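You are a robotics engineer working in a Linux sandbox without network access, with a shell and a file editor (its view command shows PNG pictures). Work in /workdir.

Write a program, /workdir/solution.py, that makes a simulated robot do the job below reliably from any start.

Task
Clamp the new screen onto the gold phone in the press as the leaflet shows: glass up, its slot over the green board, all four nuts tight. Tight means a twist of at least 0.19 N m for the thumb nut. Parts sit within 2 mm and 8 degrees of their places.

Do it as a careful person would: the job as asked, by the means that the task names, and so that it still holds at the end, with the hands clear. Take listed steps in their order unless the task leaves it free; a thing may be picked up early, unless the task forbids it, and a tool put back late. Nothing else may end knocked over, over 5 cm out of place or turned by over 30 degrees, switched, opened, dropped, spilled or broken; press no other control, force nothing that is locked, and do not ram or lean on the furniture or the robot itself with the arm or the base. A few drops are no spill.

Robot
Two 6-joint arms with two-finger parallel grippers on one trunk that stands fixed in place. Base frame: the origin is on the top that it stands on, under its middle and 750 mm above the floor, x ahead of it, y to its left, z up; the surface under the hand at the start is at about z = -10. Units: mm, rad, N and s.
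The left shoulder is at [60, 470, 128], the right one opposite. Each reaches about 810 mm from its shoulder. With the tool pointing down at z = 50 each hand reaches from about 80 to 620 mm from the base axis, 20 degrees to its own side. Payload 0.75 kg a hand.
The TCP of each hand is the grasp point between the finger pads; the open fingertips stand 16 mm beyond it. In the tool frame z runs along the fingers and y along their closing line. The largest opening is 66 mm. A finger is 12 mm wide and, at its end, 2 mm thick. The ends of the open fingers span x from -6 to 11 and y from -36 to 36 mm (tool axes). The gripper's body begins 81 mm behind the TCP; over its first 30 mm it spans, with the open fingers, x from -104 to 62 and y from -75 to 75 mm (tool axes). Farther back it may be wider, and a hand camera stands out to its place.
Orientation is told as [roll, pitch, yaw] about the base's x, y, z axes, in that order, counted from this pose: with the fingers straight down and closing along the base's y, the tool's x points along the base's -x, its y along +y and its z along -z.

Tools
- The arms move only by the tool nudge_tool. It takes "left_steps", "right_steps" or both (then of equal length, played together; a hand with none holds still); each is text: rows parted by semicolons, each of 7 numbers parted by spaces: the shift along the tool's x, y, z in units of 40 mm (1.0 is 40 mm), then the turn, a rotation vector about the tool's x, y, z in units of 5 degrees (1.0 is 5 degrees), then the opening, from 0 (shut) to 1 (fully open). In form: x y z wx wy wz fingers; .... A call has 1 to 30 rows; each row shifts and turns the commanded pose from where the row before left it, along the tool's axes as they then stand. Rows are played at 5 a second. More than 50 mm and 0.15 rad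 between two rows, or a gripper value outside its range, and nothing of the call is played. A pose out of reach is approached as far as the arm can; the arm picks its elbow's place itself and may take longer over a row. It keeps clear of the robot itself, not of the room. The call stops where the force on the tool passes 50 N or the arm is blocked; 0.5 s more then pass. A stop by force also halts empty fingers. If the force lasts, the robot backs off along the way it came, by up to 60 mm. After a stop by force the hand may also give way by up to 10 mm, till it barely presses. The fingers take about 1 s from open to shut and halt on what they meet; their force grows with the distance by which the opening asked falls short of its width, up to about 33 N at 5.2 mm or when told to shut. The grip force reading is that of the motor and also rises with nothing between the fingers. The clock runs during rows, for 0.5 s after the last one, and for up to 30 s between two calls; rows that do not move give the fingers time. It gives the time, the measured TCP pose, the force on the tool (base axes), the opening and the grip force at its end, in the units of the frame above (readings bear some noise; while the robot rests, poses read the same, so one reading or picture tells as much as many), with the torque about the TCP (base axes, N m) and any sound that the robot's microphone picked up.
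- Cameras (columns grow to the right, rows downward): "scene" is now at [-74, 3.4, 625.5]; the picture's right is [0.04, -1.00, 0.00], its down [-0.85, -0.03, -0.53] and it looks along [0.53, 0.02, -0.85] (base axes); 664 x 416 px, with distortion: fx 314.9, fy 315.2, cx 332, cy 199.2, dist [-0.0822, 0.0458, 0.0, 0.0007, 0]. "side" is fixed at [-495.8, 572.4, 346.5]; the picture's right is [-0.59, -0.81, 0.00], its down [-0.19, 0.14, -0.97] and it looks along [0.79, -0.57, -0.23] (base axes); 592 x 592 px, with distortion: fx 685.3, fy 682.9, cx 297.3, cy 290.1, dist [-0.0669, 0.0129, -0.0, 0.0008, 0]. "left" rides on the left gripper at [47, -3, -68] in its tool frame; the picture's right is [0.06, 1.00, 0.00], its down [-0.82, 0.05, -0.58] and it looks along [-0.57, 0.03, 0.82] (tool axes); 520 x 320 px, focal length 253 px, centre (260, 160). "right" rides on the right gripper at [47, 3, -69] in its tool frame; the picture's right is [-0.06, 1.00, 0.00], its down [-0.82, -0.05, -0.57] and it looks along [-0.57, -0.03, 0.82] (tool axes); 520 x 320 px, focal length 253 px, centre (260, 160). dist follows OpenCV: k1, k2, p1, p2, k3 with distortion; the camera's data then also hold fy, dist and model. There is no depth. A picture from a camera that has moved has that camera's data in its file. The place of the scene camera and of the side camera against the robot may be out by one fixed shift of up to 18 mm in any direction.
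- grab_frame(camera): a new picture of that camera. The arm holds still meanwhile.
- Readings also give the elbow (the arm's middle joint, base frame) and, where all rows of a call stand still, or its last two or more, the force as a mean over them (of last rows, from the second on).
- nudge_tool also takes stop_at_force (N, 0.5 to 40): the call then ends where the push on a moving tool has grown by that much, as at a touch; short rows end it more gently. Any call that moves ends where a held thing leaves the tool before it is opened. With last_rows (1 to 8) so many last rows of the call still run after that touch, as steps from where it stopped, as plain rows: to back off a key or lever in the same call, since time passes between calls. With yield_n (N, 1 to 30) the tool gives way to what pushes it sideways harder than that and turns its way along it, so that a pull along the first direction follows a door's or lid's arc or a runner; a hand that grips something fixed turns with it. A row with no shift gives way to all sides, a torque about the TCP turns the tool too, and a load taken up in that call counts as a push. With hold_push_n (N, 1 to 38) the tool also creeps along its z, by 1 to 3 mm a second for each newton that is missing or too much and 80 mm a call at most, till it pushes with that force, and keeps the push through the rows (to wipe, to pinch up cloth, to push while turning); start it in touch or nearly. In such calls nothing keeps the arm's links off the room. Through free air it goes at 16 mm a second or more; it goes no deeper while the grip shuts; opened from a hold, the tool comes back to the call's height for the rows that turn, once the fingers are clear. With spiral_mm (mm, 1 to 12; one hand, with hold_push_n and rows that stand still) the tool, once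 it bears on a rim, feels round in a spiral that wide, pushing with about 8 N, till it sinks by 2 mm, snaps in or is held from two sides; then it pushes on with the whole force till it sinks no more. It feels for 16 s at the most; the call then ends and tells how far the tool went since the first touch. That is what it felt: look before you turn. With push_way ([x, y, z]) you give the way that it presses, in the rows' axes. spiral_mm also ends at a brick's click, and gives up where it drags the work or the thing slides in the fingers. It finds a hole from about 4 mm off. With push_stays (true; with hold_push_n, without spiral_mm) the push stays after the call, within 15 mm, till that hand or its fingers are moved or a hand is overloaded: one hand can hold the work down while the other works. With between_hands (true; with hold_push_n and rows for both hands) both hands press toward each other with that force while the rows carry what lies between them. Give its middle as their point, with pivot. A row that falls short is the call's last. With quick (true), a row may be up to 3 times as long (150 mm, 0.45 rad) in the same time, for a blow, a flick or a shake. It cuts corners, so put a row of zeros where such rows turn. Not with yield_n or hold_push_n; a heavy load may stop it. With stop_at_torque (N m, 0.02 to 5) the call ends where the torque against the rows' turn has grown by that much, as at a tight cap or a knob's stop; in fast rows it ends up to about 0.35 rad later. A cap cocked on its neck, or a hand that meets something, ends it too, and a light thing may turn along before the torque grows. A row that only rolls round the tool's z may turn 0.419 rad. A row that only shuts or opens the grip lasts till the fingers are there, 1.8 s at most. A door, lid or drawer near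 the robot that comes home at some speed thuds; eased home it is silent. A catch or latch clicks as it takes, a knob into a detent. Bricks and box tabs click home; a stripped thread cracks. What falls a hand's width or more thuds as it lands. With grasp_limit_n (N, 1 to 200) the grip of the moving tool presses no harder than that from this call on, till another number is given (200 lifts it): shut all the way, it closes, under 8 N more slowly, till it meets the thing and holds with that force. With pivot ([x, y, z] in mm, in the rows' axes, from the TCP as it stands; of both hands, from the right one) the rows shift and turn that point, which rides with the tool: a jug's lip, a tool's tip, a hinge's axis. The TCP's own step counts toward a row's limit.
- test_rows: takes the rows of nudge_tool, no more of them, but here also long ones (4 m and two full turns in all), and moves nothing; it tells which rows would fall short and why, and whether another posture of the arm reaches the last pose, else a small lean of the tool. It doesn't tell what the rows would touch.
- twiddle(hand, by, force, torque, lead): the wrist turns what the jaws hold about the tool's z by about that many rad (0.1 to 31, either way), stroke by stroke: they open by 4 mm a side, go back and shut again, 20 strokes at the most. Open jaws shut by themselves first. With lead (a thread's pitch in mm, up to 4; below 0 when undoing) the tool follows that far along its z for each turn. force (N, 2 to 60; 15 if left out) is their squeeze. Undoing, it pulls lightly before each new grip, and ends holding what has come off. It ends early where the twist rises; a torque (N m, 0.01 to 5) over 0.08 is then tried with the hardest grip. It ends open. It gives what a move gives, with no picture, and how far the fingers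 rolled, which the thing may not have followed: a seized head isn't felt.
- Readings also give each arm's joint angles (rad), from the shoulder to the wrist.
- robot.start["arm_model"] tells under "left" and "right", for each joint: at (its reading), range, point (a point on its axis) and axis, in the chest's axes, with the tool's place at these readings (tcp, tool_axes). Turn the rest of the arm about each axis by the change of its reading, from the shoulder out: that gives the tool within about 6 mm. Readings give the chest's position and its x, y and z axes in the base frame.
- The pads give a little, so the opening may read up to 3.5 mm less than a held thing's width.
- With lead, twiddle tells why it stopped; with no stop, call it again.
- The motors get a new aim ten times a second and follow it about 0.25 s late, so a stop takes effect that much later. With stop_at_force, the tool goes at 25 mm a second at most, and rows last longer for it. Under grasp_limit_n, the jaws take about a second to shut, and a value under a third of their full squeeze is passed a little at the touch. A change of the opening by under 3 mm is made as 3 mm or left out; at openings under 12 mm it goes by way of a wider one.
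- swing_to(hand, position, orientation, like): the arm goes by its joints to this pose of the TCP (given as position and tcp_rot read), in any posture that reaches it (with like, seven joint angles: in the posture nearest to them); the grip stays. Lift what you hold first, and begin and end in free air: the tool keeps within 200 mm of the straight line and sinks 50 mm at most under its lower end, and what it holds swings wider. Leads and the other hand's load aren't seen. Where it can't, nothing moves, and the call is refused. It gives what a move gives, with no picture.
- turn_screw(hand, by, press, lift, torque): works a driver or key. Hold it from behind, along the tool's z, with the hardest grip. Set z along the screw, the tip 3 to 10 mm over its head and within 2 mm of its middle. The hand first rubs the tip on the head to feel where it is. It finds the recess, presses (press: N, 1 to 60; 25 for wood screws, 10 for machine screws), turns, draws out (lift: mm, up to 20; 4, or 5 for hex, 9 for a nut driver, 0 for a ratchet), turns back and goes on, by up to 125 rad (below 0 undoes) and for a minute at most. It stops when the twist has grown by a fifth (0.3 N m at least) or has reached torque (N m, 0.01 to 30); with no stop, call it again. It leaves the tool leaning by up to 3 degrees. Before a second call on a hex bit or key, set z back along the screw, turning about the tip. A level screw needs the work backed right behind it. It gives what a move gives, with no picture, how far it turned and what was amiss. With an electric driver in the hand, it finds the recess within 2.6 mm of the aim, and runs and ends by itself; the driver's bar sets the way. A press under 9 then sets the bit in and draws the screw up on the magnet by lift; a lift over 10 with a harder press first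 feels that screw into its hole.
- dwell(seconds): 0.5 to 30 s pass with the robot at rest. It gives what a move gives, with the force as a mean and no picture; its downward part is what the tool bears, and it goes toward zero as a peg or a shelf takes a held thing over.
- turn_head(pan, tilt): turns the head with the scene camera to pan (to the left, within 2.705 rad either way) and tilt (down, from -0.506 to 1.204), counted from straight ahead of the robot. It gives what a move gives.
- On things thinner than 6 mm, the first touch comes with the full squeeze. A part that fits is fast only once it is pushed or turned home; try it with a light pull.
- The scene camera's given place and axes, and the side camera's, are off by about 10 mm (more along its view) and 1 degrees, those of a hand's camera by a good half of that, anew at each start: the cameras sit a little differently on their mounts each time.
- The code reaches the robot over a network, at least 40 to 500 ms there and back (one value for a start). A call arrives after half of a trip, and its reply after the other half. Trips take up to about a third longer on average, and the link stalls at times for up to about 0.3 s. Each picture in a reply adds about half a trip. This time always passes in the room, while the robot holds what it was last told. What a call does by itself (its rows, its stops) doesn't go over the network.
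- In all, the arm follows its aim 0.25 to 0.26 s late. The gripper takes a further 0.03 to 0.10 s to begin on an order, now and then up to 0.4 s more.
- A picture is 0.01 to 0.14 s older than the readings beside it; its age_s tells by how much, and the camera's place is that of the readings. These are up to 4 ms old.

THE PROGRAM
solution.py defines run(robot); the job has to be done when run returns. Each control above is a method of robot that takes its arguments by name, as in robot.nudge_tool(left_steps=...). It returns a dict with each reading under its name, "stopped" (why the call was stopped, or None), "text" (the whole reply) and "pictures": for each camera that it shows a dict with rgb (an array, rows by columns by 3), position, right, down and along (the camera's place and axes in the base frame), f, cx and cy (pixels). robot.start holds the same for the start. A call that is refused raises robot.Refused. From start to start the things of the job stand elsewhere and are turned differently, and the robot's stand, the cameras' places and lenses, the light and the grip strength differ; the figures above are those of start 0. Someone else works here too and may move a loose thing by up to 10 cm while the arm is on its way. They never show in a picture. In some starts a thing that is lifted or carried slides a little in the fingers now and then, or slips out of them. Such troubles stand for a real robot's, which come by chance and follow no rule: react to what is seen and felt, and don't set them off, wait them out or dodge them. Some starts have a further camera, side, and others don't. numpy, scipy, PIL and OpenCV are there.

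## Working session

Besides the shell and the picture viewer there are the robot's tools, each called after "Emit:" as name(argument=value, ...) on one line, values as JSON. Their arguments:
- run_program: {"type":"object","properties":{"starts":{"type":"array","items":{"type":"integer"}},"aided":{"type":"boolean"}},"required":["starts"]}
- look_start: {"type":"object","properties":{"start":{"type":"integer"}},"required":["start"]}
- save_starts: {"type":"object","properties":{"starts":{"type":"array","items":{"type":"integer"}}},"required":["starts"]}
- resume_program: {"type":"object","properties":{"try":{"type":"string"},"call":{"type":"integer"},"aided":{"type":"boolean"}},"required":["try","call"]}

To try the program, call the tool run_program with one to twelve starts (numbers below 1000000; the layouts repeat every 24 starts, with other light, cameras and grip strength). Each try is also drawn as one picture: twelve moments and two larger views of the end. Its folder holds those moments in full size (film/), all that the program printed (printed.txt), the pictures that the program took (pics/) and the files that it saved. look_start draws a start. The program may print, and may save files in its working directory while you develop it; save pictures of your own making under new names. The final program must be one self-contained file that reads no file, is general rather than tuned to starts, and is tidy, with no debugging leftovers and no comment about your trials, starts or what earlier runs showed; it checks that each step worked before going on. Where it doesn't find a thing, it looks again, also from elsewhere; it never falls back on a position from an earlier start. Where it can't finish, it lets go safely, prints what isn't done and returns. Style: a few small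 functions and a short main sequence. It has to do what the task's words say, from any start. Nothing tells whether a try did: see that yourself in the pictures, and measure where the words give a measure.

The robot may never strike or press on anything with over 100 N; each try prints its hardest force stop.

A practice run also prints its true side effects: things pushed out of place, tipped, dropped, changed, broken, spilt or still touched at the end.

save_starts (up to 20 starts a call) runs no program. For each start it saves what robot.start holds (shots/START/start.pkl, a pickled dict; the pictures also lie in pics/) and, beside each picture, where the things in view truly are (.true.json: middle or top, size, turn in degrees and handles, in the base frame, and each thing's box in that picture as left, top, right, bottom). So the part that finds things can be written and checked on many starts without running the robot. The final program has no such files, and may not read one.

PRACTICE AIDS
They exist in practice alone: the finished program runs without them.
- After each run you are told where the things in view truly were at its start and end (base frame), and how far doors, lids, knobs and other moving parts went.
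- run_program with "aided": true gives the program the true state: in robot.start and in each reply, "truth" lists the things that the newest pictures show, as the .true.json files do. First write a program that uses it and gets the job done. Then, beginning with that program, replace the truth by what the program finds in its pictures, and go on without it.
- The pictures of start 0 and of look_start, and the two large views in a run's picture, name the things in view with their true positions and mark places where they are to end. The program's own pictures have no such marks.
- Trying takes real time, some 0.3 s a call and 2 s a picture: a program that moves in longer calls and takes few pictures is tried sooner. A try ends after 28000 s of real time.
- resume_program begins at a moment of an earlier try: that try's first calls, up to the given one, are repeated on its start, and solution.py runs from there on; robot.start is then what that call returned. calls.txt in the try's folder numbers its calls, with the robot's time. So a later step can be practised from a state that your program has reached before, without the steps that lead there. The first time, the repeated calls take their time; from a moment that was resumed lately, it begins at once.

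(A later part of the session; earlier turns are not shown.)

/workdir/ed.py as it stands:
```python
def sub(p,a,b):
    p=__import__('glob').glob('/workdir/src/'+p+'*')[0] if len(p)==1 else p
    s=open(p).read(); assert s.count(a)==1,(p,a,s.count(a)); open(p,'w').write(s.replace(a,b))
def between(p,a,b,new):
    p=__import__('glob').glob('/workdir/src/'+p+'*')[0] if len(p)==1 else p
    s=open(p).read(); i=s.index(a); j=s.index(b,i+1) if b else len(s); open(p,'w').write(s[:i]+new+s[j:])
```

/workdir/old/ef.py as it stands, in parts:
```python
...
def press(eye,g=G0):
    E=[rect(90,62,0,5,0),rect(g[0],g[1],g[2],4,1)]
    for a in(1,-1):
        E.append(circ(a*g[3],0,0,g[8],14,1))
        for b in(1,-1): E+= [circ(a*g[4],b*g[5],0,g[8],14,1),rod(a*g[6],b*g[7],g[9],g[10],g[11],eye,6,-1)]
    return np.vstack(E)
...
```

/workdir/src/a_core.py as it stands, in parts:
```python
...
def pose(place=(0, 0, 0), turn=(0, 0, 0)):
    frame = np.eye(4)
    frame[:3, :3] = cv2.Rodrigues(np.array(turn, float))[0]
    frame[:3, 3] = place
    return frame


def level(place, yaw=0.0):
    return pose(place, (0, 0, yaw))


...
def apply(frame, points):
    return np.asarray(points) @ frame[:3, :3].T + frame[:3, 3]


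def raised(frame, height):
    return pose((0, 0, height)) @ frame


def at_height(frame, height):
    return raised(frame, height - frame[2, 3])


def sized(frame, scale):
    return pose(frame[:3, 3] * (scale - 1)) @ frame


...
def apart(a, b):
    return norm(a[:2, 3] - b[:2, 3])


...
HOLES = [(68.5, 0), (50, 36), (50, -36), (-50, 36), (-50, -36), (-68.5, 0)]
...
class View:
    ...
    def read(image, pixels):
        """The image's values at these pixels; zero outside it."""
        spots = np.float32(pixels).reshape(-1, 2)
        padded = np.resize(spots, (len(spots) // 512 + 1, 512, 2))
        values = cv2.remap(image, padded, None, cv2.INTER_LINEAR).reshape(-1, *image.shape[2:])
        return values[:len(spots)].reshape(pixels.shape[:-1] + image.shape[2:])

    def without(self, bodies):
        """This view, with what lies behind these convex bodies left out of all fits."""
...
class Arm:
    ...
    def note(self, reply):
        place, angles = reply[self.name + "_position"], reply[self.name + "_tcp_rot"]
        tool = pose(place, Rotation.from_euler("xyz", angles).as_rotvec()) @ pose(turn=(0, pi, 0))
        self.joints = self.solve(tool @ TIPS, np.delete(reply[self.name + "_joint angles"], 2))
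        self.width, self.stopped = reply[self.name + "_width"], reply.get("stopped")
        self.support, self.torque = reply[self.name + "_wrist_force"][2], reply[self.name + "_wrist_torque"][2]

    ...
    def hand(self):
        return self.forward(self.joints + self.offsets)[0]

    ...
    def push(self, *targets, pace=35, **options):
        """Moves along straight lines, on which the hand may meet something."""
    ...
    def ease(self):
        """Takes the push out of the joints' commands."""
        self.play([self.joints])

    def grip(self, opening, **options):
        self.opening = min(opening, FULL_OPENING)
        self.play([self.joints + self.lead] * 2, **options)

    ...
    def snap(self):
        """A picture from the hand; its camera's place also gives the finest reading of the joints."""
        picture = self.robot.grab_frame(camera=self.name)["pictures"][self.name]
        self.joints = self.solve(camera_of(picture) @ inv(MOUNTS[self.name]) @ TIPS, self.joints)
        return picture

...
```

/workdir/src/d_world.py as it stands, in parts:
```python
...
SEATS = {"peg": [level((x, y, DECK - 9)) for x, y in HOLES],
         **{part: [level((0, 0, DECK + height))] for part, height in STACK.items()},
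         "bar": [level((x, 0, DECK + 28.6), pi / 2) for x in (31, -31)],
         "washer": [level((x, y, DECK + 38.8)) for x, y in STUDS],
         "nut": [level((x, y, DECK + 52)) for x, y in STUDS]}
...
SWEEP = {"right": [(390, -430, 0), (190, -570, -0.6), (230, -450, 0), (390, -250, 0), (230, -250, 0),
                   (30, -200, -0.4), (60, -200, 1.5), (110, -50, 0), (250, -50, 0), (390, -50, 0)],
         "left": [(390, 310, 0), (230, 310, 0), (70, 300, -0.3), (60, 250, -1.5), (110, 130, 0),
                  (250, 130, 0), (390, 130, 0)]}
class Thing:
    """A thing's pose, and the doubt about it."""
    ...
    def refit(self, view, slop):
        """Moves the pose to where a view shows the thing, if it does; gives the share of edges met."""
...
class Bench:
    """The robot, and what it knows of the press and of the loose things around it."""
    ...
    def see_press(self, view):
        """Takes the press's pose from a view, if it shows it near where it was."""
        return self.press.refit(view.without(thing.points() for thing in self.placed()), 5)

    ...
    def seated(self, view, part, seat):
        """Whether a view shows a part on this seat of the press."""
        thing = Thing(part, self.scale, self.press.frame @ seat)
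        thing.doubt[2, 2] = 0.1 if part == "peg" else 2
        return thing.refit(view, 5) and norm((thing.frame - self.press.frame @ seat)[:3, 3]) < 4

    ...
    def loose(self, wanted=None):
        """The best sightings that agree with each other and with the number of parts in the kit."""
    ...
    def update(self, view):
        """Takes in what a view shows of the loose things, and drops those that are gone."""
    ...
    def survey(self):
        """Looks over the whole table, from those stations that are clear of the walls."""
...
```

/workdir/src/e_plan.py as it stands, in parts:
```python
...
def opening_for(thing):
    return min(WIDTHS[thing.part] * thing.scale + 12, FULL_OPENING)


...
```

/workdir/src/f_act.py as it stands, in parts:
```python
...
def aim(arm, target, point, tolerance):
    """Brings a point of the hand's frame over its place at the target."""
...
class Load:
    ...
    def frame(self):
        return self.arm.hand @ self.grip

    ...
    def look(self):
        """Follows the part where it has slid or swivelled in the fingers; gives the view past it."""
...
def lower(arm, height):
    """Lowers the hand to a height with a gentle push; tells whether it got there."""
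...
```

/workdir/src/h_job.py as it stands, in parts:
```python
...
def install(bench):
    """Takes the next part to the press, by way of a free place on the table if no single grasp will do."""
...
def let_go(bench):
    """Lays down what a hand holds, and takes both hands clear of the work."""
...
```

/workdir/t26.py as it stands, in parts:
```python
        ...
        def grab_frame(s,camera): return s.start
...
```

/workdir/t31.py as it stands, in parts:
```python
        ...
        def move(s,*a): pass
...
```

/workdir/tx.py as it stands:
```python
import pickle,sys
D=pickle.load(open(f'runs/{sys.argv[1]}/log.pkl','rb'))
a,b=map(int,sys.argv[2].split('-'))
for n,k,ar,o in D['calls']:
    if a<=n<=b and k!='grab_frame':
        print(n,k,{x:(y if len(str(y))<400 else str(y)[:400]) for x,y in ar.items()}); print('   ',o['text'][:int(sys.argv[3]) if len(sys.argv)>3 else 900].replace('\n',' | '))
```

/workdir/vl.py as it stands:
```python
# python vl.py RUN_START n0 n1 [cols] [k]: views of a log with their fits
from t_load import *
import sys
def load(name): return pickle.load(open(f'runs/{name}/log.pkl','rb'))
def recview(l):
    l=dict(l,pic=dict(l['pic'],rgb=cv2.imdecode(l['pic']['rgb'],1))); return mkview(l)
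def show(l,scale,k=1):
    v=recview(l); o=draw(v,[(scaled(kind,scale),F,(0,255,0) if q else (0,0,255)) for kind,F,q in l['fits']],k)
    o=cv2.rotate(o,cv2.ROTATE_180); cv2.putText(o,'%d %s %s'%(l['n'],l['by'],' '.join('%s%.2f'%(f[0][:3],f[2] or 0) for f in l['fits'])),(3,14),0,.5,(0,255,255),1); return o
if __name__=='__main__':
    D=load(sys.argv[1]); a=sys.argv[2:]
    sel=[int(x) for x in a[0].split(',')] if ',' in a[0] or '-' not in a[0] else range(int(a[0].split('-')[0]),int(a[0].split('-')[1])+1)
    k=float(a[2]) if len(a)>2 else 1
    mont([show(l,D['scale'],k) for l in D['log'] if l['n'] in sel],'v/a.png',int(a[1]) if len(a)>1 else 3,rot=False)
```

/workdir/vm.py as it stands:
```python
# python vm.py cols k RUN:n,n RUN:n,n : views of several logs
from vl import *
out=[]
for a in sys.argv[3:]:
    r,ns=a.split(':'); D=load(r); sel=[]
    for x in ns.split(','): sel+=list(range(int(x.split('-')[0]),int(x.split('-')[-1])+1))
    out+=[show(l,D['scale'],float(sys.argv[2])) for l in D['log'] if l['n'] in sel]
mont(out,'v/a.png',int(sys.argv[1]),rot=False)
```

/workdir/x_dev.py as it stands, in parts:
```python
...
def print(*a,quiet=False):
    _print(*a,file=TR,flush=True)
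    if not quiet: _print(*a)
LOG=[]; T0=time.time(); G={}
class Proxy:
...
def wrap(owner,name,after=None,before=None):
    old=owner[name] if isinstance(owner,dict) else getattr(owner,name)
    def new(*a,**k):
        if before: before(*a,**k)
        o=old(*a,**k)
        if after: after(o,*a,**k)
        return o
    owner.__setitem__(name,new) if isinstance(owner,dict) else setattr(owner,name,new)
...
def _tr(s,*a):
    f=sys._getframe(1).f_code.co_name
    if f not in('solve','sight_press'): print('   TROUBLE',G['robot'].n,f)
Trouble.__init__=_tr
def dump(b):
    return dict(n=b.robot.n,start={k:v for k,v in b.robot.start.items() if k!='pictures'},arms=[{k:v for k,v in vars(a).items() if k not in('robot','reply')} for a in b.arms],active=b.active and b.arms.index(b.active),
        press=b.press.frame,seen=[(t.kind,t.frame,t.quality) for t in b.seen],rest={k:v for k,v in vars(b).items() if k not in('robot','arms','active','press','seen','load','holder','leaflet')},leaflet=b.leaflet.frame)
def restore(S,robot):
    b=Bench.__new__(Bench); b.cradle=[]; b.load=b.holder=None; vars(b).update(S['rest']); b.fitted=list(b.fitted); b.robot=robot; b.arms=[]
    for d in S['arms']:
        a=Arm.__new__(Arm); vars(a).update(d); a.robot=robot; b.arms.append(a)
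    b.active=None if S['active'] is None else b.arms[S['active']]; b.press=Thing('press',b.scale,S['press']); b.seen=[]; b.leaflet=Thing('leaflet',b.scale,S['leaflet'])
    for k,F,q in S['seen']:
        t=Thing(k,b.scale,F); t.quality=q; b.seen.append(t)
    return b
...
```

View /workdir/v/a.png

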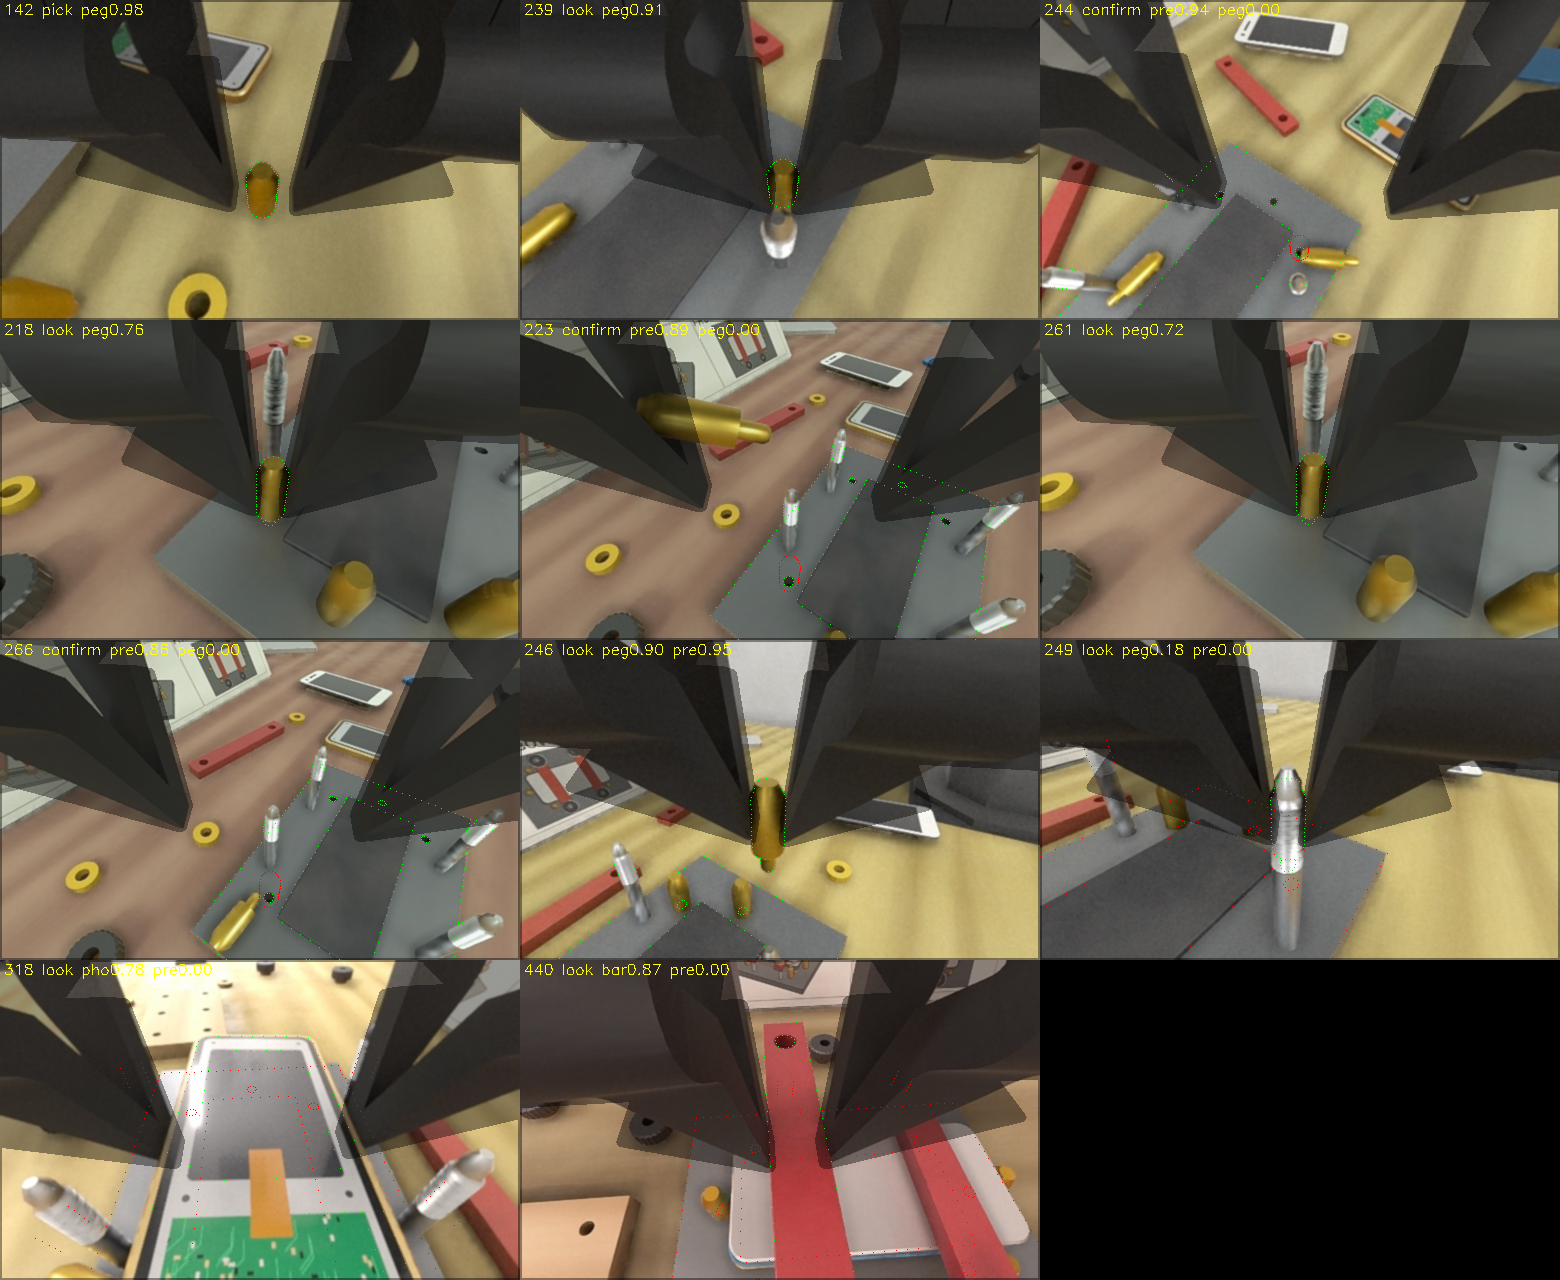

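```bash
cd /workdir; cat > solution.py <<'E'
import pickle, numpy as np, cv2
def run(robot):
    C={n:(k,a,o) for n,k,a,o in pickle.load(open('/workdir/runs/029_start1/log.pkl','rb'))['calls']}
    P=[]
    for n in (142,143,144,145):
        k,a,o=C[n]; r=getattr(robot,k)(**a); print(n,r['clock'],o['clock'],r['right_position'],o['right_position'],r['right_wrist_force'],r['stopped'])
        if n>142: P.append(robot.grab_frame(camera='right')['pictures']['right']['rgb'][::-1,::-1,::-1])
    cv2.imwrite('m.png',np.hstack(P))
E
sed -n 138,146p runs/029_start1/calls.txt | cut -c1-100
```

```text
138 262.8 s nudge_tool
139 264.4 s nudge_tool
140 266.0 s nudge_tool
141 266.1 s grab_frame
142 266.9 s nudge_tool
143 268.1 s nudge_tool
144 270.1 s nudge_tool
145 271.5 s nudge_tool
146 271.6 s grab_frame
```

Emit:
resume_program(try="029_start1", call=141)

```text
start 1: the program ran to its end; ended at 272 s after 7 calls; force stops 0; side effects: none; picture: runs/030_start1/film.png
truly, at the start (base frame, mm): press base middle [211.0, -217.0, 37.0], turned 5.0 degrees; brass peg middle [361.0, 48.0, 25.0], turned 147.0 degrees; brass peg middle [370.0, -60.0, 19.0], turned -156.0 degrees; brass peg middle [335.0, -33.0, 19.0], turned -43.0 degrees; brass peg middle [406.0, -243.0, 19.0], turned 1.0 degrees; brass peg middle [349.0, -206.0, 19.0], turned -97.0 degrees; brass peg middle [297.0, 102.0, 19.0], turned 158.0 degrees; gold phone middle [317.0, -345.0, 4.0], turned -14.0 degrees; new screen middle [339.0, -448.0, 12.0], turned 0.0 degrees; blue rubber pad middle [177.0, -592.0, 3.0], turned 63.0 degrees; pressure plate middle [518.0, -446.0, 5.0], turned 12.0 degrees; red clamp bar middle [462.0, -122.0, 5.0], turned -149.0 degrees; red clamp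 bar middle [468.0, -323.0, 5.0], turned 32.0 degrees; yellow washer middle [461.0, 6.0, 3.0], turned -158.0 degrees; yellow washer middle [144.0, 42.0, 3.0], turned -31.0 degrees; yellow washer middle [368.0, 46.0, 3.0], turned -106.0 degrees
truly, at the end (base frame, mm): press base middle [211.0, -217.0, 37.0], turned 5.0 degrees; brass peg middle [361.0, 48.0, 25.0], turned 147.0 degrees; brass peg middle [370.0, -60.0, 19.0], turned -156.0 degrees; brass peg middle [335.0, -33.0, 19.0], turned -43.0 degrees; brass peg middle [282.0, -211.0, 23.0], turned 19.0 degrees; brass peg middle [139.0, -223.0, 23.0], turned -64.0 degrees; brass peg middle [297.0, 102.0, 19.0], turned 158.0 degrees; gold phone middle [317.0, -345.0, 4.0], turned -14.0 degrees; new screen middle [339.0, -448.0, 12.0], turned 0.0 degrees; blue rubber pad middle [177.0, -592.0, 3.0], turned 63.0 degrees; pressure plate middle [518.0, -446.0, 5.0], turned 12.0 degrees; red clamp bar middle [462.0, -122.0, 5.0], turned -149.0 degrees; red clamp bar middle [468.0, -323.0, 5.0], turned 32.0 degrees; yellow washer middle [461.0, 6.0, 3.0], turned -158.0 degrees; yellow washer middle [144.0, 42.0, 3.0], turned -31.0 degrees; yellow washer middle [368.0, 46.0, 3.0], turned -106.0 degrees
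142 266.9 266.9 [285.6, -207.0, 39.1] [285.7, -207.2, 39.3] [-0.5, -0.6, -2.3] None
143 268.1 268.1 [285.4, -206.6, 39.1] [285.5, -206.7, 39.4] [0.3, 0.8, -1.7] None
144 270.2 270.1 [285.7, -207.7, 99.5] [285.4, -207.8, 99.2] [0.0, -0.2, -6.3] None
145 271.9 271.5 [285.9, -207.6, 100.7] [286.2, -207.7, 100.1] [0.7, 0.7, -4.7] None
```

```bash
cd /workdir && cat > x_rel.py <<'E'
def run(robot):
    D=pickle.load(open('/workdir/runs/029_start1/log.pkl','rb')); C={n:(k,a,o) for n,k,a,o in D['calls']}
    S=[s for s in D['states'] if s['n']==110][0]
    G['robot']=robot=Proxy(robot,S['start']); G['bench']=b=restore(S,robot); arm=b.arms[0]
    arm.note(robot.nudge_tool(**C[142][1])); arm.lead=np.zeros(6); arm.snap(); H=arm.hand
    seat=sized(SEATS['peg'][0],b.scale); seat=min([sized(s,b.scale) for s in SEATS['peg']],key=lambda s:apart(b.press.frame@s,H))
    rng=np.random.default_rng(SEED); t0=time.time()
    for i in range(N):
        arm.grip(24)
        t=Thing('peg',b.scale,b.press.frame@seat); q=t.refit(arm.look(),4)
        print(i,'%.2f'%q,(t.frame-b.press.frame@seat)[:3,3],(arm.hand-H)[:3,3],arm.width,'%.0f'%(time.time()-t0),quiet=bool(q))
        if not q: break
        cycle(arm,H,rng)
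    print('cycles',i,time.time()-t0)
    pickle.dump(dict(log=LOG,calls=CALLS,scale=b.scale),open('log.pkl','wb'))
N=40;SEED=0
def cycle(arm,H,rng):
    arm.grip(0,grasp_limit_n=200); h=arm.hand[2,3]
    arm.move(at_height(H,h+5))
    aim(arm,H,(0,0,0),.7)
    lower(arm,h+2)
    arm.ease()
E
./dev "" x_rel.py
```

```text
1559 solution.py
```

Emit:
resume_program(try="029_start1", call=141)

```text
start 1: the program ran to its end; ended at 268 s after 4 calls; force stops 0; side effects: none; picture: runs/031_start1/film.png
truly, at the start (base frame, mm): press base middle [211.0, -217.0, 37.0], turned 5.0 degrees; brass peg middle [361.0, 48.0, 25.0], turned 147.0 degrees; brass peg middle [370.0, -60.0, 19.0], turned -156.0 degrees; brass peg middle [335.0, -33.0, 19.0], turned -43.0 degrees; brass peg middle [406.0, -243.0, 19.0], turned 1.0 degrees; brass peg middle [349.0, -206.0, 19.0], turned -97.0 degrees; brass peg middle [297.0, 102.0, 19.0], turned 158.0 degrees; gold phone middle [317.0, -345.0, 4.0], turned -14.0 degrees; new screen middle [339.0, -448.0, 12.0], turned 0.0 degrees; blue rubber pad middle [177.0, -592.0, 3.0], turned 63.0 degrees; pressure plate middle [518.0, -446.0, 5.0], turned 12.0 degrees; red clamp bar middle [462.0, -122.0, 5.0], turned -149.0 degrees; red clamp bar middle [468.0, -323.0, 5.0], turned 32.0 degrees; yellow washer middle [461.0, 6.0, 3.0], turned -158.0 degrees; yellow washer middle [144.0, 42.0, 3.0], turned -31.0 degrees; yellow washer middle [368.0, 46.0, 3.0], turned -106.0 degrees
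truly, at the end (base frame, mm): press base middle [211.0, -216.0, 37.0], turned 5.0 degrees; brass peg middle [361.0, 48.0, 25.0], turned 147.0 degrees; brass peg middle [370.0, -60.0, 19.0], turned -156.0 degrees; brass peg middle [335.0, -33.0, 19.0], turned -43.0 degrees; brass peg middle [273.0, -225.0, 24.0], turned -56.0 degrees; brass peg middle [139.0, -223.0, 23.0], turned -63.0 degrees; brass peg middle [297.0, 102.0, 19.0], turned 158.0 degrees; gold phone middle [317.0, -345.0, 4.0], turned -14.0 degrees; new screen middle [339.0, -448.0, 12.0], turned 0.0 degrees; blue rubber pad middle [177.0, -592.0, 3.0], turned 63.0 degrees; pressure plate middle [518.0, -446.0, 5.0], turned 12.0 degrees; red clamp bar middle [462.0, -122.0, 5.0], turned -149.0 degrees; red clamp bar middle [468.0, -323.0, 5.0], turned 32.0 degrees; yellow washer middle [461.0, 6.0, 3.0], turned -158.0 degrees; yellow washer middle [144.0, 42.0, 3.0], turned -31.0 degrees; yellow washer middle [368.0, 46.0, 3.0], turned -106.0 degrees
0 0.00 [0. 0. 0.] [-0.2  0.4 -0. ] 23.9 2
cycles 0 1.796295166015625
```

```bash
cd /workdir && python - <<'E'
s=open('x_rel.py').read()
s=s.replace("    for i in range(N):\n","    first(arm,H,rng)\n    for i in range(N):\n")
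s+='''
def tru(arm,w):
    arm.look(); t=min((t for t in G['truth'] if 'peg' in str(t)),key=lambda t:norm(np.array(t['middle'])-arm.hand[:3,3])); print(w,{k:v for k,v in t.items() if k not in('name','box')},arm.hand[:3,3],arm.width,G['reply']['right_grasp_force'])
def first(arm,H,rng):
    tru(arm,'held')
    arm.grip(0,grasp_limit_n=4); tru(arm,'4N')
'''
open('x_rel.py','w').write(s)
E
./dev "" x_rel.py
```

```text
1566 solution.py
```

Emit:
resume_program(try="029_start1", call=141, aided=true)

```text
start 1: the program crashed; ended at 267 s after 3 calls; force stops 0; side effects: press peg3 is still touched; picture: runs/032_start1/film.png
truly, at the start (base frame, mm): press base middle [211.0, -217.0, 37.0], turned 5.0 degrees; brass peg middle [361.0, 48.0, 25.0], turned 147.0 degrees; brass peg middle [370.0, -60.0, 19.0], turned -156.0 degrees; brass peg middle [335.0, -33.0, 19.0], turned -43.0 degrees; brass peg middle [406.0, -243.0, 19.0], turned 1.0 degrees; brass peg middle [349.0, -206.0, 19.0], turned -97.0 degrees; brass peg middle [297.0, 102.0, 19.0], turned 158.0 degrees; gold phone middle [317.0, -345.0, 4.0], turned -14.0 degrees; new screen middle [339.0, -448.0, 12.0], turned 0.0 degrees; blue rubber pad middle [177.0, -592.0, 3.0], turned 63.0 degrees; pressure plate middle [518.0, -446.0, 5.0], turned 12.0 degrees; red clamp bar middle [462.0, -122.0, 5.0], turned -149.0 degrees; red clamp bar middle [468.0, -323.0, 5.0], turned 32.0 degrees; yellow washer middle [461.0, 6.0, 3.0], turned -158.0 degrees; yellow washer middle [144.0, 42.0, 3.0], turned -31.0 degrees; yellow washer middle [368.0, 46.0, 3.0], turned -106.0 degrees
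truly, at the end (base frame, mm): press base middle [211.0, -217.0, 37.0], turned 5.0 degrees; brass peg middle [361.0, 48.0, 25.0], turned 147.0 degrees; brass peg middle [370.0, -60.0, 19.0], turned -156.0 degrees; brass peg middle [335.0, -33.0, 19.0], turned -43.0 degrees; brass peg middle [283.0, -210.0, 26.0], turned 22.0 degrees; brass peg middle [139.0, -223.0, 23.0], turned -64.0 degrees; brass peg middle [297.0, 102.0, 19.0], turned 158.0 degrees; gold phone middle [317.0, -345.0, 4.0], turned -14.0 degrees; new screen middle [339.0, -448.0, 12.0], turned 0.0 degrees; blue rubber pad middle [177.0, -592.0, 3.0], turned 63.0 degrees; pressure plate middle [518.0, -446.0, 5.0], turned 12.0 degrees; red clamp bar middle [462.0, -122.0, 5.0], turned -149.0 degrees; red clamp bar middle [468.0, -323.0, 5.0], turned 32.0 degrees; yellow washer middle [461.0, 6.0, 3.0], turned -158.0 degrees; yellow washer middle [144.0, 42.0, 3.0], turned -31.0 degrees; yellow washer middle [368.0, 46.0, 3.0], turned -106.0 degrees
Traceback (most recent call last):
  File "solution.py", line 1545, in run
    first(arm,H,rng)
    ~~~~~^^^^^^^^^^^
  File "solution.py", line 1565, in first
    tru(arm,'held')
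    ~~~^^^^^^^^^^^^
  File "solution.py", line 1563, in tru
    arm.look(); t=min((t for t in G['truth'] if 'peg' in str(t)),key=lambda t:norm(np.array(t['middle'])-arm.hand[:3,3])); print(w,{k:v for k,v in t.items() if k not in('name','box')},arm.hand[:3,3],arm.width,G['reply']['right_grasp_force'])
                  ~~~^^^^^^^^^^^^^^^^^^^^^^^^^^^^^^^^^^^^^^^^^^^^^^^^^^^^^^^^^^^^^^^^^^^^^^^^^^^^^^^^^^^^^^^^^^^^^^^^^^^^
  File "solution.py", line 1563, in <lambda>
    arm.look(); t=min((t for t in G['truth'] if 'peg' in str(t)),key=lambda t:norm(np.array(t['middle'])-arm.hand[:3,3])); print(w,{k:v for k,v in t.items() if k not in('name','box')},arm.hand[:3,3],arm.width,G['reply']['right_grasp_force'])
                                                                                            ~^^^^^^^^^^
KeyError: 'middle'
```

```bash
cd /workdir && python -c "
import json,glob
d=json.load(open(glob.glob('shots/1/pics/*scene.true.json')[0])); print(str(d)[:900])"
```

```text
{'time_s': 0.0, 'things': [{'name': 'press base', 'centre': [211.0, -217.0, 37.0], 'size': [189.0, 130.0, 75.0], 'yaw': 5.0, 'tilt': 0, 'foot_top_z': [0.0, 75.0], 'box': [272, 190, 380, 294]}, {'name': 'brass peg', 'centre': [361.0, 48.0, 25.0], 'size': [13.0, 13.0, 38.0], 'yaw': 147.0, 'tilt': 0, 'foot_top_z': [6.0, 44.0], 'box': [165, 234, 176, 245]}, {'name': 'brass peg', 'centre': [370.0, -60.0, 19.0], 'size': [13.0, 13.0, 38.0], 'yaw': -156.0, 'tilt': 0, 'foot_top_z': [0.0, 37.0], 'box': [216, 207, 225, 219]}, {'name': 'brass peg', 'centre': [335.0, -33.0, 19.0], 'size': [13.0, 13.0, 38.0], 'yaw': -43.0, 'tilt': 0, 'foot_top_z': [0.0, 37.0], 'box': [209, 225, 220, 237]}, {'name': 'brass peg', 'centre': [406.0, -243.0, 19.0], 'size': [13.0, 13.0, 38.0], 'yaw': 1.0, 'tilt': 0, 'foot_top_z': [0.0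, 37.0], 'box': [286, 160, 293, 172]}, {'name': 'brass peg', 'centre': [349.0, -206.0, 19.0
```

```bash
cd /workdir && sed -i "s/t\['middle'\]/t['centre']/" x_rel.py && python - <<'E'
s=open('x_rel.py').read()
s+='''
def cycle(arm,H,rng):
    arm.grip(0,grasp_limit_n=200); h=arm.hand[2,3]
    arm.move(at_height(H,h+5))
    aim(arm,H,(0,0,0),.7)
    lower(arm,h+3)
    arm.ease(); tru(arm,'held')
N=25
'''
open('x_rel.py','w').write(s)
E
./dev "" x_rel.py
```

```text
1574 solution.py
```

Emit:
resume_program(try="029_start1", call=141, aided=true)

```text
start 1: the program ran to its end; ended at 367 s after 124 calls; force stops 0; side effects: none; picture: runs/033_start1/film.png
truly, at the start (base frame, mm): press base middle [211.0, -217.0, 37.0], turned 5.0 degrees; brass peg middle [361.0, 48.0, 25.0], turned 147.0 degrees; brass peg middle [370.0, -60.0, 19.0], turned -156.0 degrees; brass peg middle [335.0, -33.0, 19.0], turned -43.0 degrees; brass peg middle [406.0, -243.0, 19.0], turned 1.0 degrees; brass peg middle [349.0, -206.0, 19.0], turned -97.0 degrees; brass peg middle [297.0, 102.0, 19.0], turned 158.0 degrees; gold phone middle [317.0, -345.0, 4.0], turned -14.0 degrees; new screen middle [339.0, -448.0, 12.0], turned 0.0 degrees; blue rubber pad middle [177.0, -592.0, 3.0], turned 63.0 degrees; pressure plate middle [518.0, -446.0, 5.0], turned 12.0 degrees; red clamp bar middle [462.0, -122.0, 5.0], turned -149.0 degrees; red clamp bar middle [468.0, -323.0, 5.0], turned 32.0 degrees; yellow washer middle [461.0, 6.0, 3.0], turned -158.0 degrees; yellow washer middle [144.0, 42.0, 3.0], turned -31.0 degrees; yellow washer middle [368.0, 46.0, 3.0], turned -106.0 degrees
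truly, at the end (base frame, mm): press base middle [211.0, -217.0, 37.0], turned 5.0 degrees; brass peg middle [361.0, 48.0, 25.0], turned 147.0 degrees; brass peg middle [370.0, -60.0, 19.0], turned -156.0 degrees; brass peg middle [335.0, -33.0, 19.0], turned -43.0 degrees; brass peg middle [284.0, -234.0, 21.0], turned 0.0 degrees; brass peg middle [139.0, -223.0, 23.0], turned -64.0 degrees; brass peg middle [297.0, 102.0, 19.0], turned 158.0 degrees; gold phone middle [317.0, -345.0, 4.0], turned -14.0 degrees; new screen middle [339.0, -448.0, 12.0], turned 0.0 degrees; blue rubber pad middle [177.0, -592.0, 3.0], turned 63.0 degrees; pressure plate middle [518.0, -446.0, 5.0], turned 12.0 degrees; red clamp bar middle [462.0, -122.0, 5.0], turned -149.0 degrees; red clamp bar middle [468.0, -323.0, 5.0], turned 32.0 degrees; yellow washer middle [461.0, 6.0, 3.0], turned -158.0 degrees; yellow washer middle [144.0, 42.0, 3.0], turned -31.0 degrees; yellow washer middle [368.0, 46.0, 3.0], turned -106.0 degrees
held {'centre': [283.0, -210.0, 26.0], 'size': [13.0, 13.0, 38.0], 'yaw': 22.0, 'tilt': 0, 'foot_top_z': [7.0, 45.0]} [ 285.2 -207.3   21.5] 11.0 33.1
4N {'centre': [283.0, -210.0, 26.0], 'size': [13.0, 13.0, 38.0], 'yaw': 22.0, 'tilt': 0, 'foot_top_z': [7.0, 45.0]} [ 285.  -206.8   21.5] 11.7 5.8
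held {'centre': [282.0, -210.0, 23.0], 'size': [13.0, 13.0, 38.0], 'yaw': 21.0, 'tilt': 0, 'foot_top_z': [4.0, 42.0]} [ 285.  -206.5   21.6] 11.3 33.0
held {'centre': [283.0, -210.0, 24.0], 'size': [13.0, 13.0, 38.0], 'yaw': 20.0, 'tilt': 0, 'foot_top_z': [5.0, 43.0]} [ 286.1 -206.5   22.4] 11.3 33.2
held {'centre': [283.0, -210.0, 23.0], 'size': [13.0, 13.0, 38.0], 'yaw': 16.0, 'tilt': 0, 'foot_top_z': [4.0, 42.0]} [ 285.2 -206.7   27.4] 11.3 33.4
held {'centre': [282.0, -211.0, 24.0], 'size': [13.0, 13.0, 38.0], 'yaw': 17.0, 'tilt': 2, 'foot_top_z': [5.0, 43.0]} [ 285.4 -206.8   28.1] 11.3 32.7
held {'centre': [283.0, -210.0, 23.0], 'size': [13.0, 13.0, 38.0], 'yaw': 17.0, 'tilt': 1, 'foot_top_z': [4.0, 42.0]} [ 284.9 -207.6   28.3] 11.3 32.7
held {'centre': [283.0, -211.0, 23.0], 'size': [13.0, 13.0, 38.0], 'yaw': 17.0, 'tilt': 1, 'foot_top_z': [4.0, 42.0]} [ 285.6 -206.4   28. ] 11.3 33.4
held {'centre': [282.0, -211.0, 23.0], 'size': [13.0, 13.0, 38.0], 'yaw': 17.0, 'tilt': 1, 'foot_top_z': [4.0, 42.0]} [ 285.3 -206.8   28.2] 11.3 32.9
held {'centre': [283.0, -210.0, 23.0], 'size': [13.0, 13.0, 38.0], 'yaw': 18.0, 'tilt': 1, 'foot_top_z': [4.0, 42.0]} [ 285.3 -206.5   28.2] 11.3 33.3
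held {'centre': [282.0, -211.0, 24.0], 'size': [13.0, 13.0, 38.0], 'yaw': 18.0, 'tilt': 5, 'foot_top_z': [5.0, 44.0]} [ 285.1 -207.2   29.3] 11.3 32.9
held {'centre': [284.0, -209.0, 26.0], 'size': [13.0, 13.0, 38.0], 'yaw': 17.0, 'tilt': 7, 'foot_top_z': [6.0, 45.0]} [ 285.9 -206.4   32. ] 11.3 32.8
10 0.00 [0. 0. 0.] [ 1.3  2.4 10.7] 24.2 122
cycles 10 121.65315437316895
```

```bash
cd /workdir && ./tt 029_start7 300 335 | grep -v "refit peg"; grep -E "^step|TROUBLE|!!" runs/029_start9/trace.txt | cut -c1-60 | tr '\n' ';' | sed 's/  */ /g'
```

```text
 300 refit phone 0.80 [ 0.5 0.4 0.2 -0.2 -0. -0.1] z-1.6
 301 pick z-1.4 [ 0.3 -0.4 1.5 -0. -0. -0.1] F [-1.1 -0.6 9.7]
 302 refit phone 0.75 [ 0.2 -0.1 0.1 -0. -0.1 -0. ] z-1.5
 303 grip 60.7 18.9
 304 move z25.1 [ 0.1 -2.1 -1.1 -0.2 -0. 0.3] F [ 0.2 0.1 -7. ]
 305 load 0.77 0.77 0.73 [-1.9 -0.3 -1.4] pitch 8.8
 306 move z102.0 [-2.5 -0.1 -4. -0.1 1.3 -0.5] F [-5.4 -7.5 -2.6]
 307 load 0.73 0.73 0.70 [-1.8 -0.3 -1.4] pitch 8.7
 307 refit press 0.00 [ 0. 0. 0. 0. 0. -0.] z-0.8
 308 move z77.0 [ 1. 1.1 1.2 0.3 -0.1 -0.1] F [-0.4 1.9 2.9]
 309 move z47.4 [-0.6 -1.2 -0.2 -0.1 0.2 -0. ] F [0.3 0.2 1.8]
 310 load 0.73 0.74 0.73 [-1.8 -0.3 -1.4] pitch 8.7
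 310 refit press 0.85 [ 0.1 -0.1 0.4 -0.1 0. 0.2] z-0.4
 311 lower z40.1 [ 0.4 0.6 -0.1 -0.1 0. -0.1] F [0.1 1.1 2.9]
 312 lower z28.7 [ 1. 1.3 2.8 0.3 -0.1 -0. ] F [0.6 0.8 5.6]
 313 lower z26.7 [ 2.2 -0.7 -1. -0.1 -0.1 -0.1] F [-0.7 -2.9 1. ]
 314 lower z17.3 [ 1.8 2.9 5.1 0.5 -0.4 0.2] F [-0.1 -0.2 7.3]
 315 lower z15.3 [ 2.2 4.4 6.5 0.9 -0.5 0.2] F [-0.3 0.5 10.2]
 316 move z33.8 [-0.2 -0.8 -1.3 -0.3 -0.1 0.3] F [-0.6 0.4 -7.2]
 317 move z47.8 [ 1.6 -0.5 -0.4 0.2 -0. -0.1] F [ 0.9 0.7 -6.3]
 318 load 0.03 0.62 0.78 [-2. -0.2 5.1] pitch 11.5
 slid? 318 phone [-0.2 0.1 6.4] 0.78
 318 refit press 0.00 [ 0. 0. 0. -0. 0. 0.] z-0.4
 TROUBLE 318 fit_in
Looking again: the press is not where it was.
 319 move z100.0 [ 2.5 -0.1 1.1 0.1 -0.4 -0.3] F [ 3. 7.6 -0.3]
 320 move z10.4 [-2.6 1.7 2.4 0.3 0.1 0.2] F [0. 0.3 1.9]
 321 lower z-7.1 [ 0.3 0. 9.3 0.3 -0.1 0.4] F [ -0.4 -11.4 33.6]
 323 grip 66.0 0.1
 324 move z82.0 [-0.8 0.2 -2.6 -0.4 -0. 0.1] F [ 0.9 0. -5. ]
 325 grip 66.0 0.0
 327 grip 66.0 0.0
 328 move z100.0 [-0.2 0.1 -0.3 0. -0.1 0. ] F [ 0.5 0.1 -5.1]
 329 move z199.6 [ 0.1 -1.6 -0.4 0.3 0.4 0.1] F [-5.9 -8.6 -4.5]
 330 refit press 0.95 [ 0.9 -1. 0.3 -0. -0.1 0.4] z-0.1
step 1 peg call 330 t 570
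 330 peg [161. 181.] q0.51 left (0, 0) cost 3.3 
 331 move z190.0 [-2.4 3.3 1.5 1. 0.2 -0.2] F [5. 3.3 2.5]
 332 move z100.0 [ 1.8 4.3 -0.7 0.9 -0.6 -0.1] F [-2.2 6.8 -0.7]
 TROUBLE 333 pick
Looking again: the peg is not where it was.
 334 grip 66.0 0.2
 335 move z100.0 [ 0.4 -0.5 0.1 -0. 0. -0. ] F [-1. 3.7 -3.4]
step 0 peg call 52 t 96;step 1 peg call 124 t 326;step 2 peg call 152 t 367;step 3 peg call 179 t 403;step 4 peg call 203 t 439;step 5 peg call 249 t 497;step 6 phone call 280 t 541;step 7 screen call 310 t 588;step 8 pad call 339 t 644;step 9 plate call 368 t 682;step 10 bar call 394 t 717;step 11 bar call 423 t 763; TROUBLE 440 fit_in;step 11 bar call 452 t 821; TROUBLE 467 fit_in;step 11 bar call 479 t 876; TROUBLE 494 fit_in;step 11 bar call 506 t 924; TROUBLE 521 fit_in;step 11 bar call 533 t 973; TROUBLE 548 fit_in;step 11 bar call 560 t 1015;step 12 washer call 603 t 1075;step 13 washer call 629 t 1122; TROUBLE 644 fit_in;step 13 washer call 656 t 1173;step 14 washer call 682 t 1232; TROUBLE 695 fit_in;step 14 washer call 708 t 1275;step 15 washer call 737 t 1329; TROUBLE 753 fit_in;step 15 washer call 767 t 1375;step 16 nut call 801 t 1445;step 17 nut call 830 t 1492;step 18 nut call 856 t 1539;step 19 nut call 880 t 1577; TROUBLE 898 fit_in;step 19 nut call 911 t 1630; TROUBLE 925 fit_in;step 19 nut call 941 t 1679;step 20 nuts call 965 t 1711;
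```

```bash
cd /workdir && python vm.py 4 0.75 029_start7:310,326,330 029_start9:310,339,368,394,423,452,603,644,965; python - <<'E'
import pickle
D=pickle.load(open('/workdir/runs/029_start9/log.pkl','rb')); print([l['n'] for l in D['log'] if l['n']>965])
E
```

```text
[974, 988, 1002, 1025, 1041, 1062, 1079, 1094, 1110, 1121, 1142]
```

View /workdir/v/a.png

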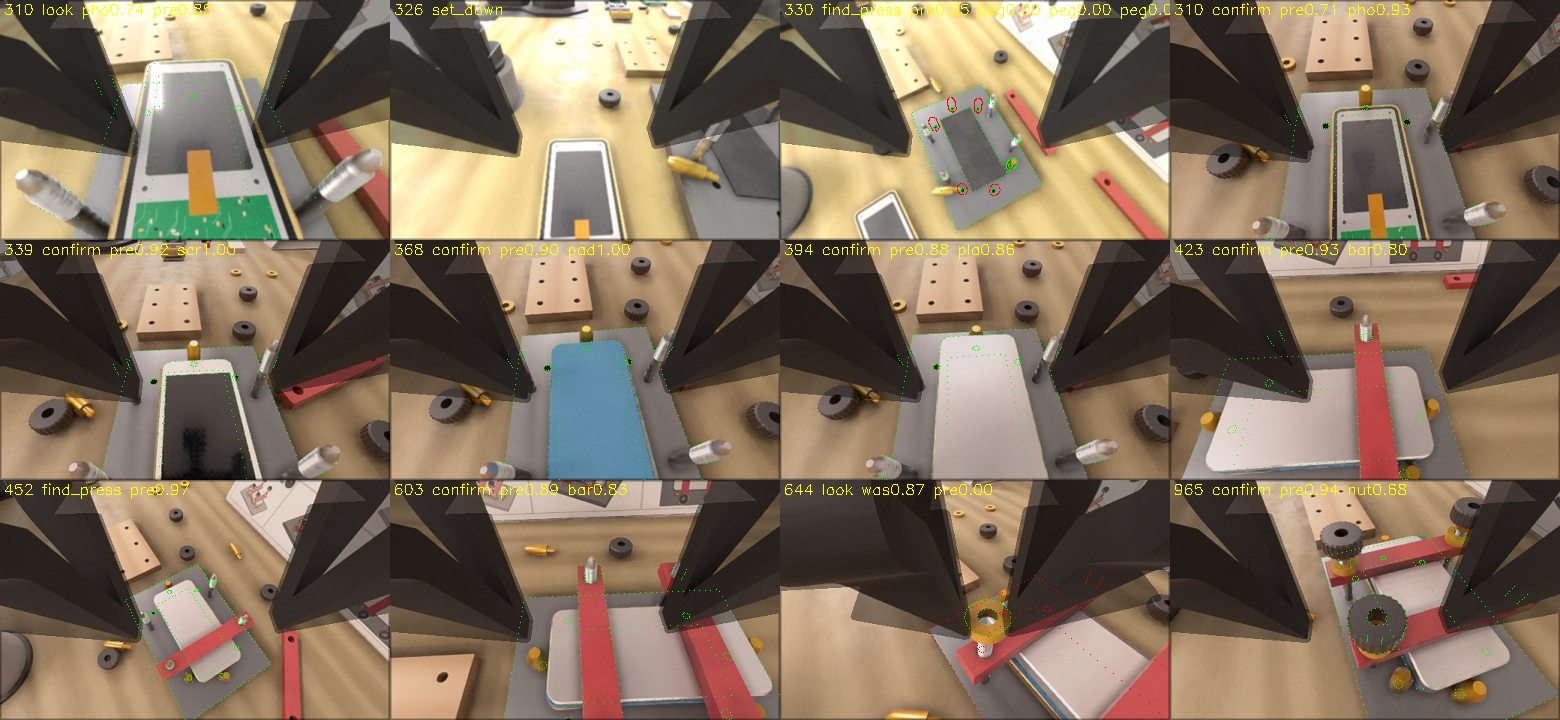

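```bash
cd /workdir && grep -E "CONFIRM" runs/029_start7/trace.txt | head -7 | tr '\n' ';' | sed 's/  */ /g'; python vm.py 4 0.75 029_start9:152,179,203,249,280 029_start7:234,286-294; ./tt 029_start9 292 306
```

```text
 117 CONFIRM peg [ 0.2 -0.2 -0.1]; 144 CONFIRM peg [-0.1 0.1 -0.1]; 169 CONFIRM peg [ 0.2 0.6 -0.1]; 193 CONFIRM peg [ 0.4 -0.1 -0.1]; 234 CONFIRM peg [-0.4 0.1 -0.1]; 295 CONFIRM peg [-0.2 0.1 -0.1]; 292 move z25.1 [-0.6 -1.5 -2. -0.7 0.5 0.1] F [ 0. 0.4 -7.2]
 293 load 0.80 0.80 0.79 [-2.8 -0. 0.2] pitch -0.1
 295 move z100.0 [ 0.8 -3.5 -0.9 -0.5 -0.7 -0. ] F [-4.4 -7.9 -0.9]
 296 load 0.78 0.76 0.76 [-2.8 -0. 0.2] pitch -0.1
 296 refit press 0.57 [ 0. -0.1 0.2 0. -0. 0. ] z0.1
 297 move z77.0 [-0.2 2.1 1.4 0.3 -0.1 0.1] F [-0.4 0.8 2.3]
 298 move z48.0 [ 0. 0.1 -1. -0.4 0.3 0.1] F [-1.1 1.9 2.2]
 299 load 0.77 0.77 0.77 [-2.8 -0.1 0.2] pitch -0.1
 299 refit press 0.88 [-0.1 -0.3 -0. 0. 0.1 -0. ] z0.1
 301 trim [0.4 1. ] -> [-0.1 0. ]
 302 lower z40.5 [ 0.7 -0.6 1.7 0. -0.1 0. ] F [0.1 1.7 1.6]
 303 lower z28.6 [ 0.5 0.6 2.2 0. -0. 0.1] F [-0.4 0.4 3.2]
 304 lower z16.8 [ 1. -0.7 2.8 -0.1 -0. -0.2] F [-0.3 1.1 3.7]
 305 lower z14.8 [ 1.4 -0.6 3.2 -0.2 -0.2 -0.1] F [-0.1 1. 5.5]
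```

View /workdir/v/a.png

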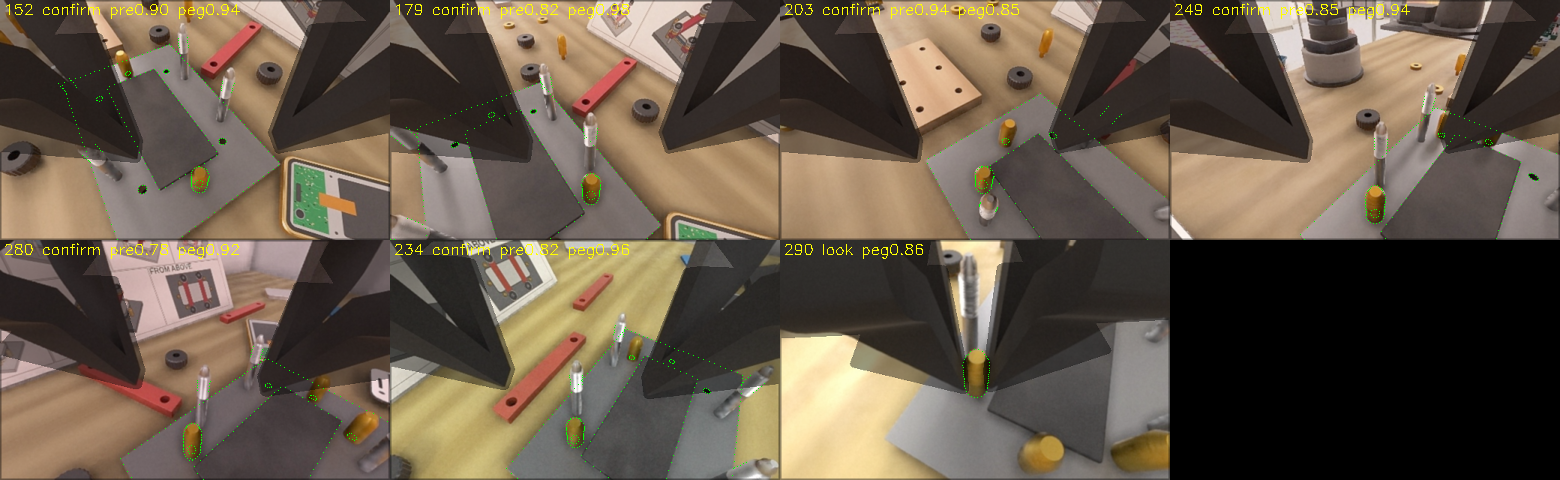

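```bash
cd /workdir && cat > x_rel.py <<'E'
def pegs_true(robot,b):
    robot.grab_frame(camera='scene'); T=G['truth']; P=[t for t in T if 'press base' in t['name']][0]
    F=level(P['centre'],np.radians(P['yaw'])); n=0
    for t in T:
        if 'peg' in t['name'] and t['tilt']<15:
            p=apply(inv(F),t['centre'])[:2]; n+=min(norm(p-np.array(h)*b.scale) for h in HOLES)<4
    return n,sum('peg' in t['name'] for t in T)
def run(robot):
    G['robot']=robot=Proxy(robot); G['bench']=b=Bench(robot); rng=np.random.default_rng(int(abs(robot.start['right_position'][0])*10)); R=[]
    SWEEP['left']=SWEEP['left'][4:]; SWEEP['right']=[SWEEP['right'][i] for i in (0,3,4,7,8,9)]
    b.survey(); t0=time.time()
    try:
      while time.time()-t0<1200:
        b.seen=[t for t in b.seen if t.kind!='toppled peg' and t.quality>.8]
        if not b.loose('peg'): break
        try: install(b)
        except Trouble as e: print('inst',e); let_go(b); continue
        arm=b.active; seat=b.fitted[-1][1]; rel=inv(b.press.frame)@G['relhand']@G['relgrip']; grip=G['relgrip']
        n0=pegs_true(robot,b); thing=Thing('peg',b.scale,b.press.frame@seat)
        target=lambda:b.press.frame@seat@inv(grip)
        arm.opening=opening_for(thing); arm.move(raised(target(),25)); aim(arm,target(),(0,0,0),1.5)
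        while time.time()-t0<1200:
            tr=int(rng.integers(5))
            arm.push(raised(target(),-1)); aim(arm,target(),(0,0,0),1.2)
            arm.grip(0,grasp_limit_n=6 if tr==2 else 200); g=inv(arm.hand)@b.press.frame@seat; g[1,3]=0; g[:3,:3]=grip[:3,:3]
            T=lambda:b.press.frame@seat@inv(g)
            arm.move(raised(arm.hand,14)); v=arm.look(); b.see_press(v.without([apply(arm.hand@g,thing.body)]))
            off=np.r_[rng.normal(0,.5,2),0]; aim(arm,pose(off)@T(),g[:3,3],1.)
            depth=9*b.scale; ok=lower(arm,T()[2,3]+depth-1.2)
            if ok: ok=lower(arm,T()[2,3]+(5 if tr==3 else 2))
            if ok and tr==4: lower(arm,T()[2,3]-1.5)
            e=(inv(b.press.frame@level(seat[:3,3]))@arm.hand@g)[:3,3]; F=arm.support
            k=0
            while not ok and k<5:
                k+=1; arm.move(raised(T(),14)); aim(arm,T(),g[:3,3],.7); ok=lower(arm,T()[2,3]+depth-1.2) and lower(arm,T()[2,3]+(5 if tr==3 else 2))
                e=(inv(b.press.frame@level(seat[:3,3]))@arm.hand@g)[:3,3]
            arm.ease()
            if tr==1: arm.grip(0,grasp_limit_n=3)
            arm.grip(opening_for(thing)); n1=pegs_true(robot,b)
            R.append((tr,k,*e,F,n0[0]-n1[0],n0[1]-n1[1],robot.n)); print(R[-1],quiet=True)
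            if n1[0]<n0[0] and n1[1]==n0[1] or not b.seated(arm.look(),'peg',seat): 
                if not b.seated(arm.look(),'peg',seat): R[-1]=R[-1][:6]+(9,)+R[-1][7:]; break
            n0=n1
        arm.move(raised(arm.hand,70))
    except Exception: print(traceback.format_exc()[-500:])
    R=np.array(R); np.save('R.npy',R)
    print([(tr,int((R[:,0]==tr).sum()),int(((R[:,0]==tr)&(R[:,6]>0)).sum())) for tr in range(5)])
    pickle.dump(dict(log=LOG,calls=CALLS,scale=b.scale),open('log.pkl','wb'))
wrap(globals(),'release',None,lambda b:G.update(relhand=b.load.arm.hand,relgrip=b.load.grip))
E
python - <<'E'
from ed import *
sub('x_dev.py',"print('   TROUBLE',G['robot'].n,f)","print('   TROUBLE',G['robot'].n,f,quiet=True)")
sub('x_dev.py',"    if not quiet: _print(*a)","    if not quiet: _print(*([G['robot'].n] if str(a[0]).startswith('Looking') else []),*[str(x).replace('Looking again: ','') for x in a])")
E
./dev "" x_rel.py
```

```text
1586 solution.py
```

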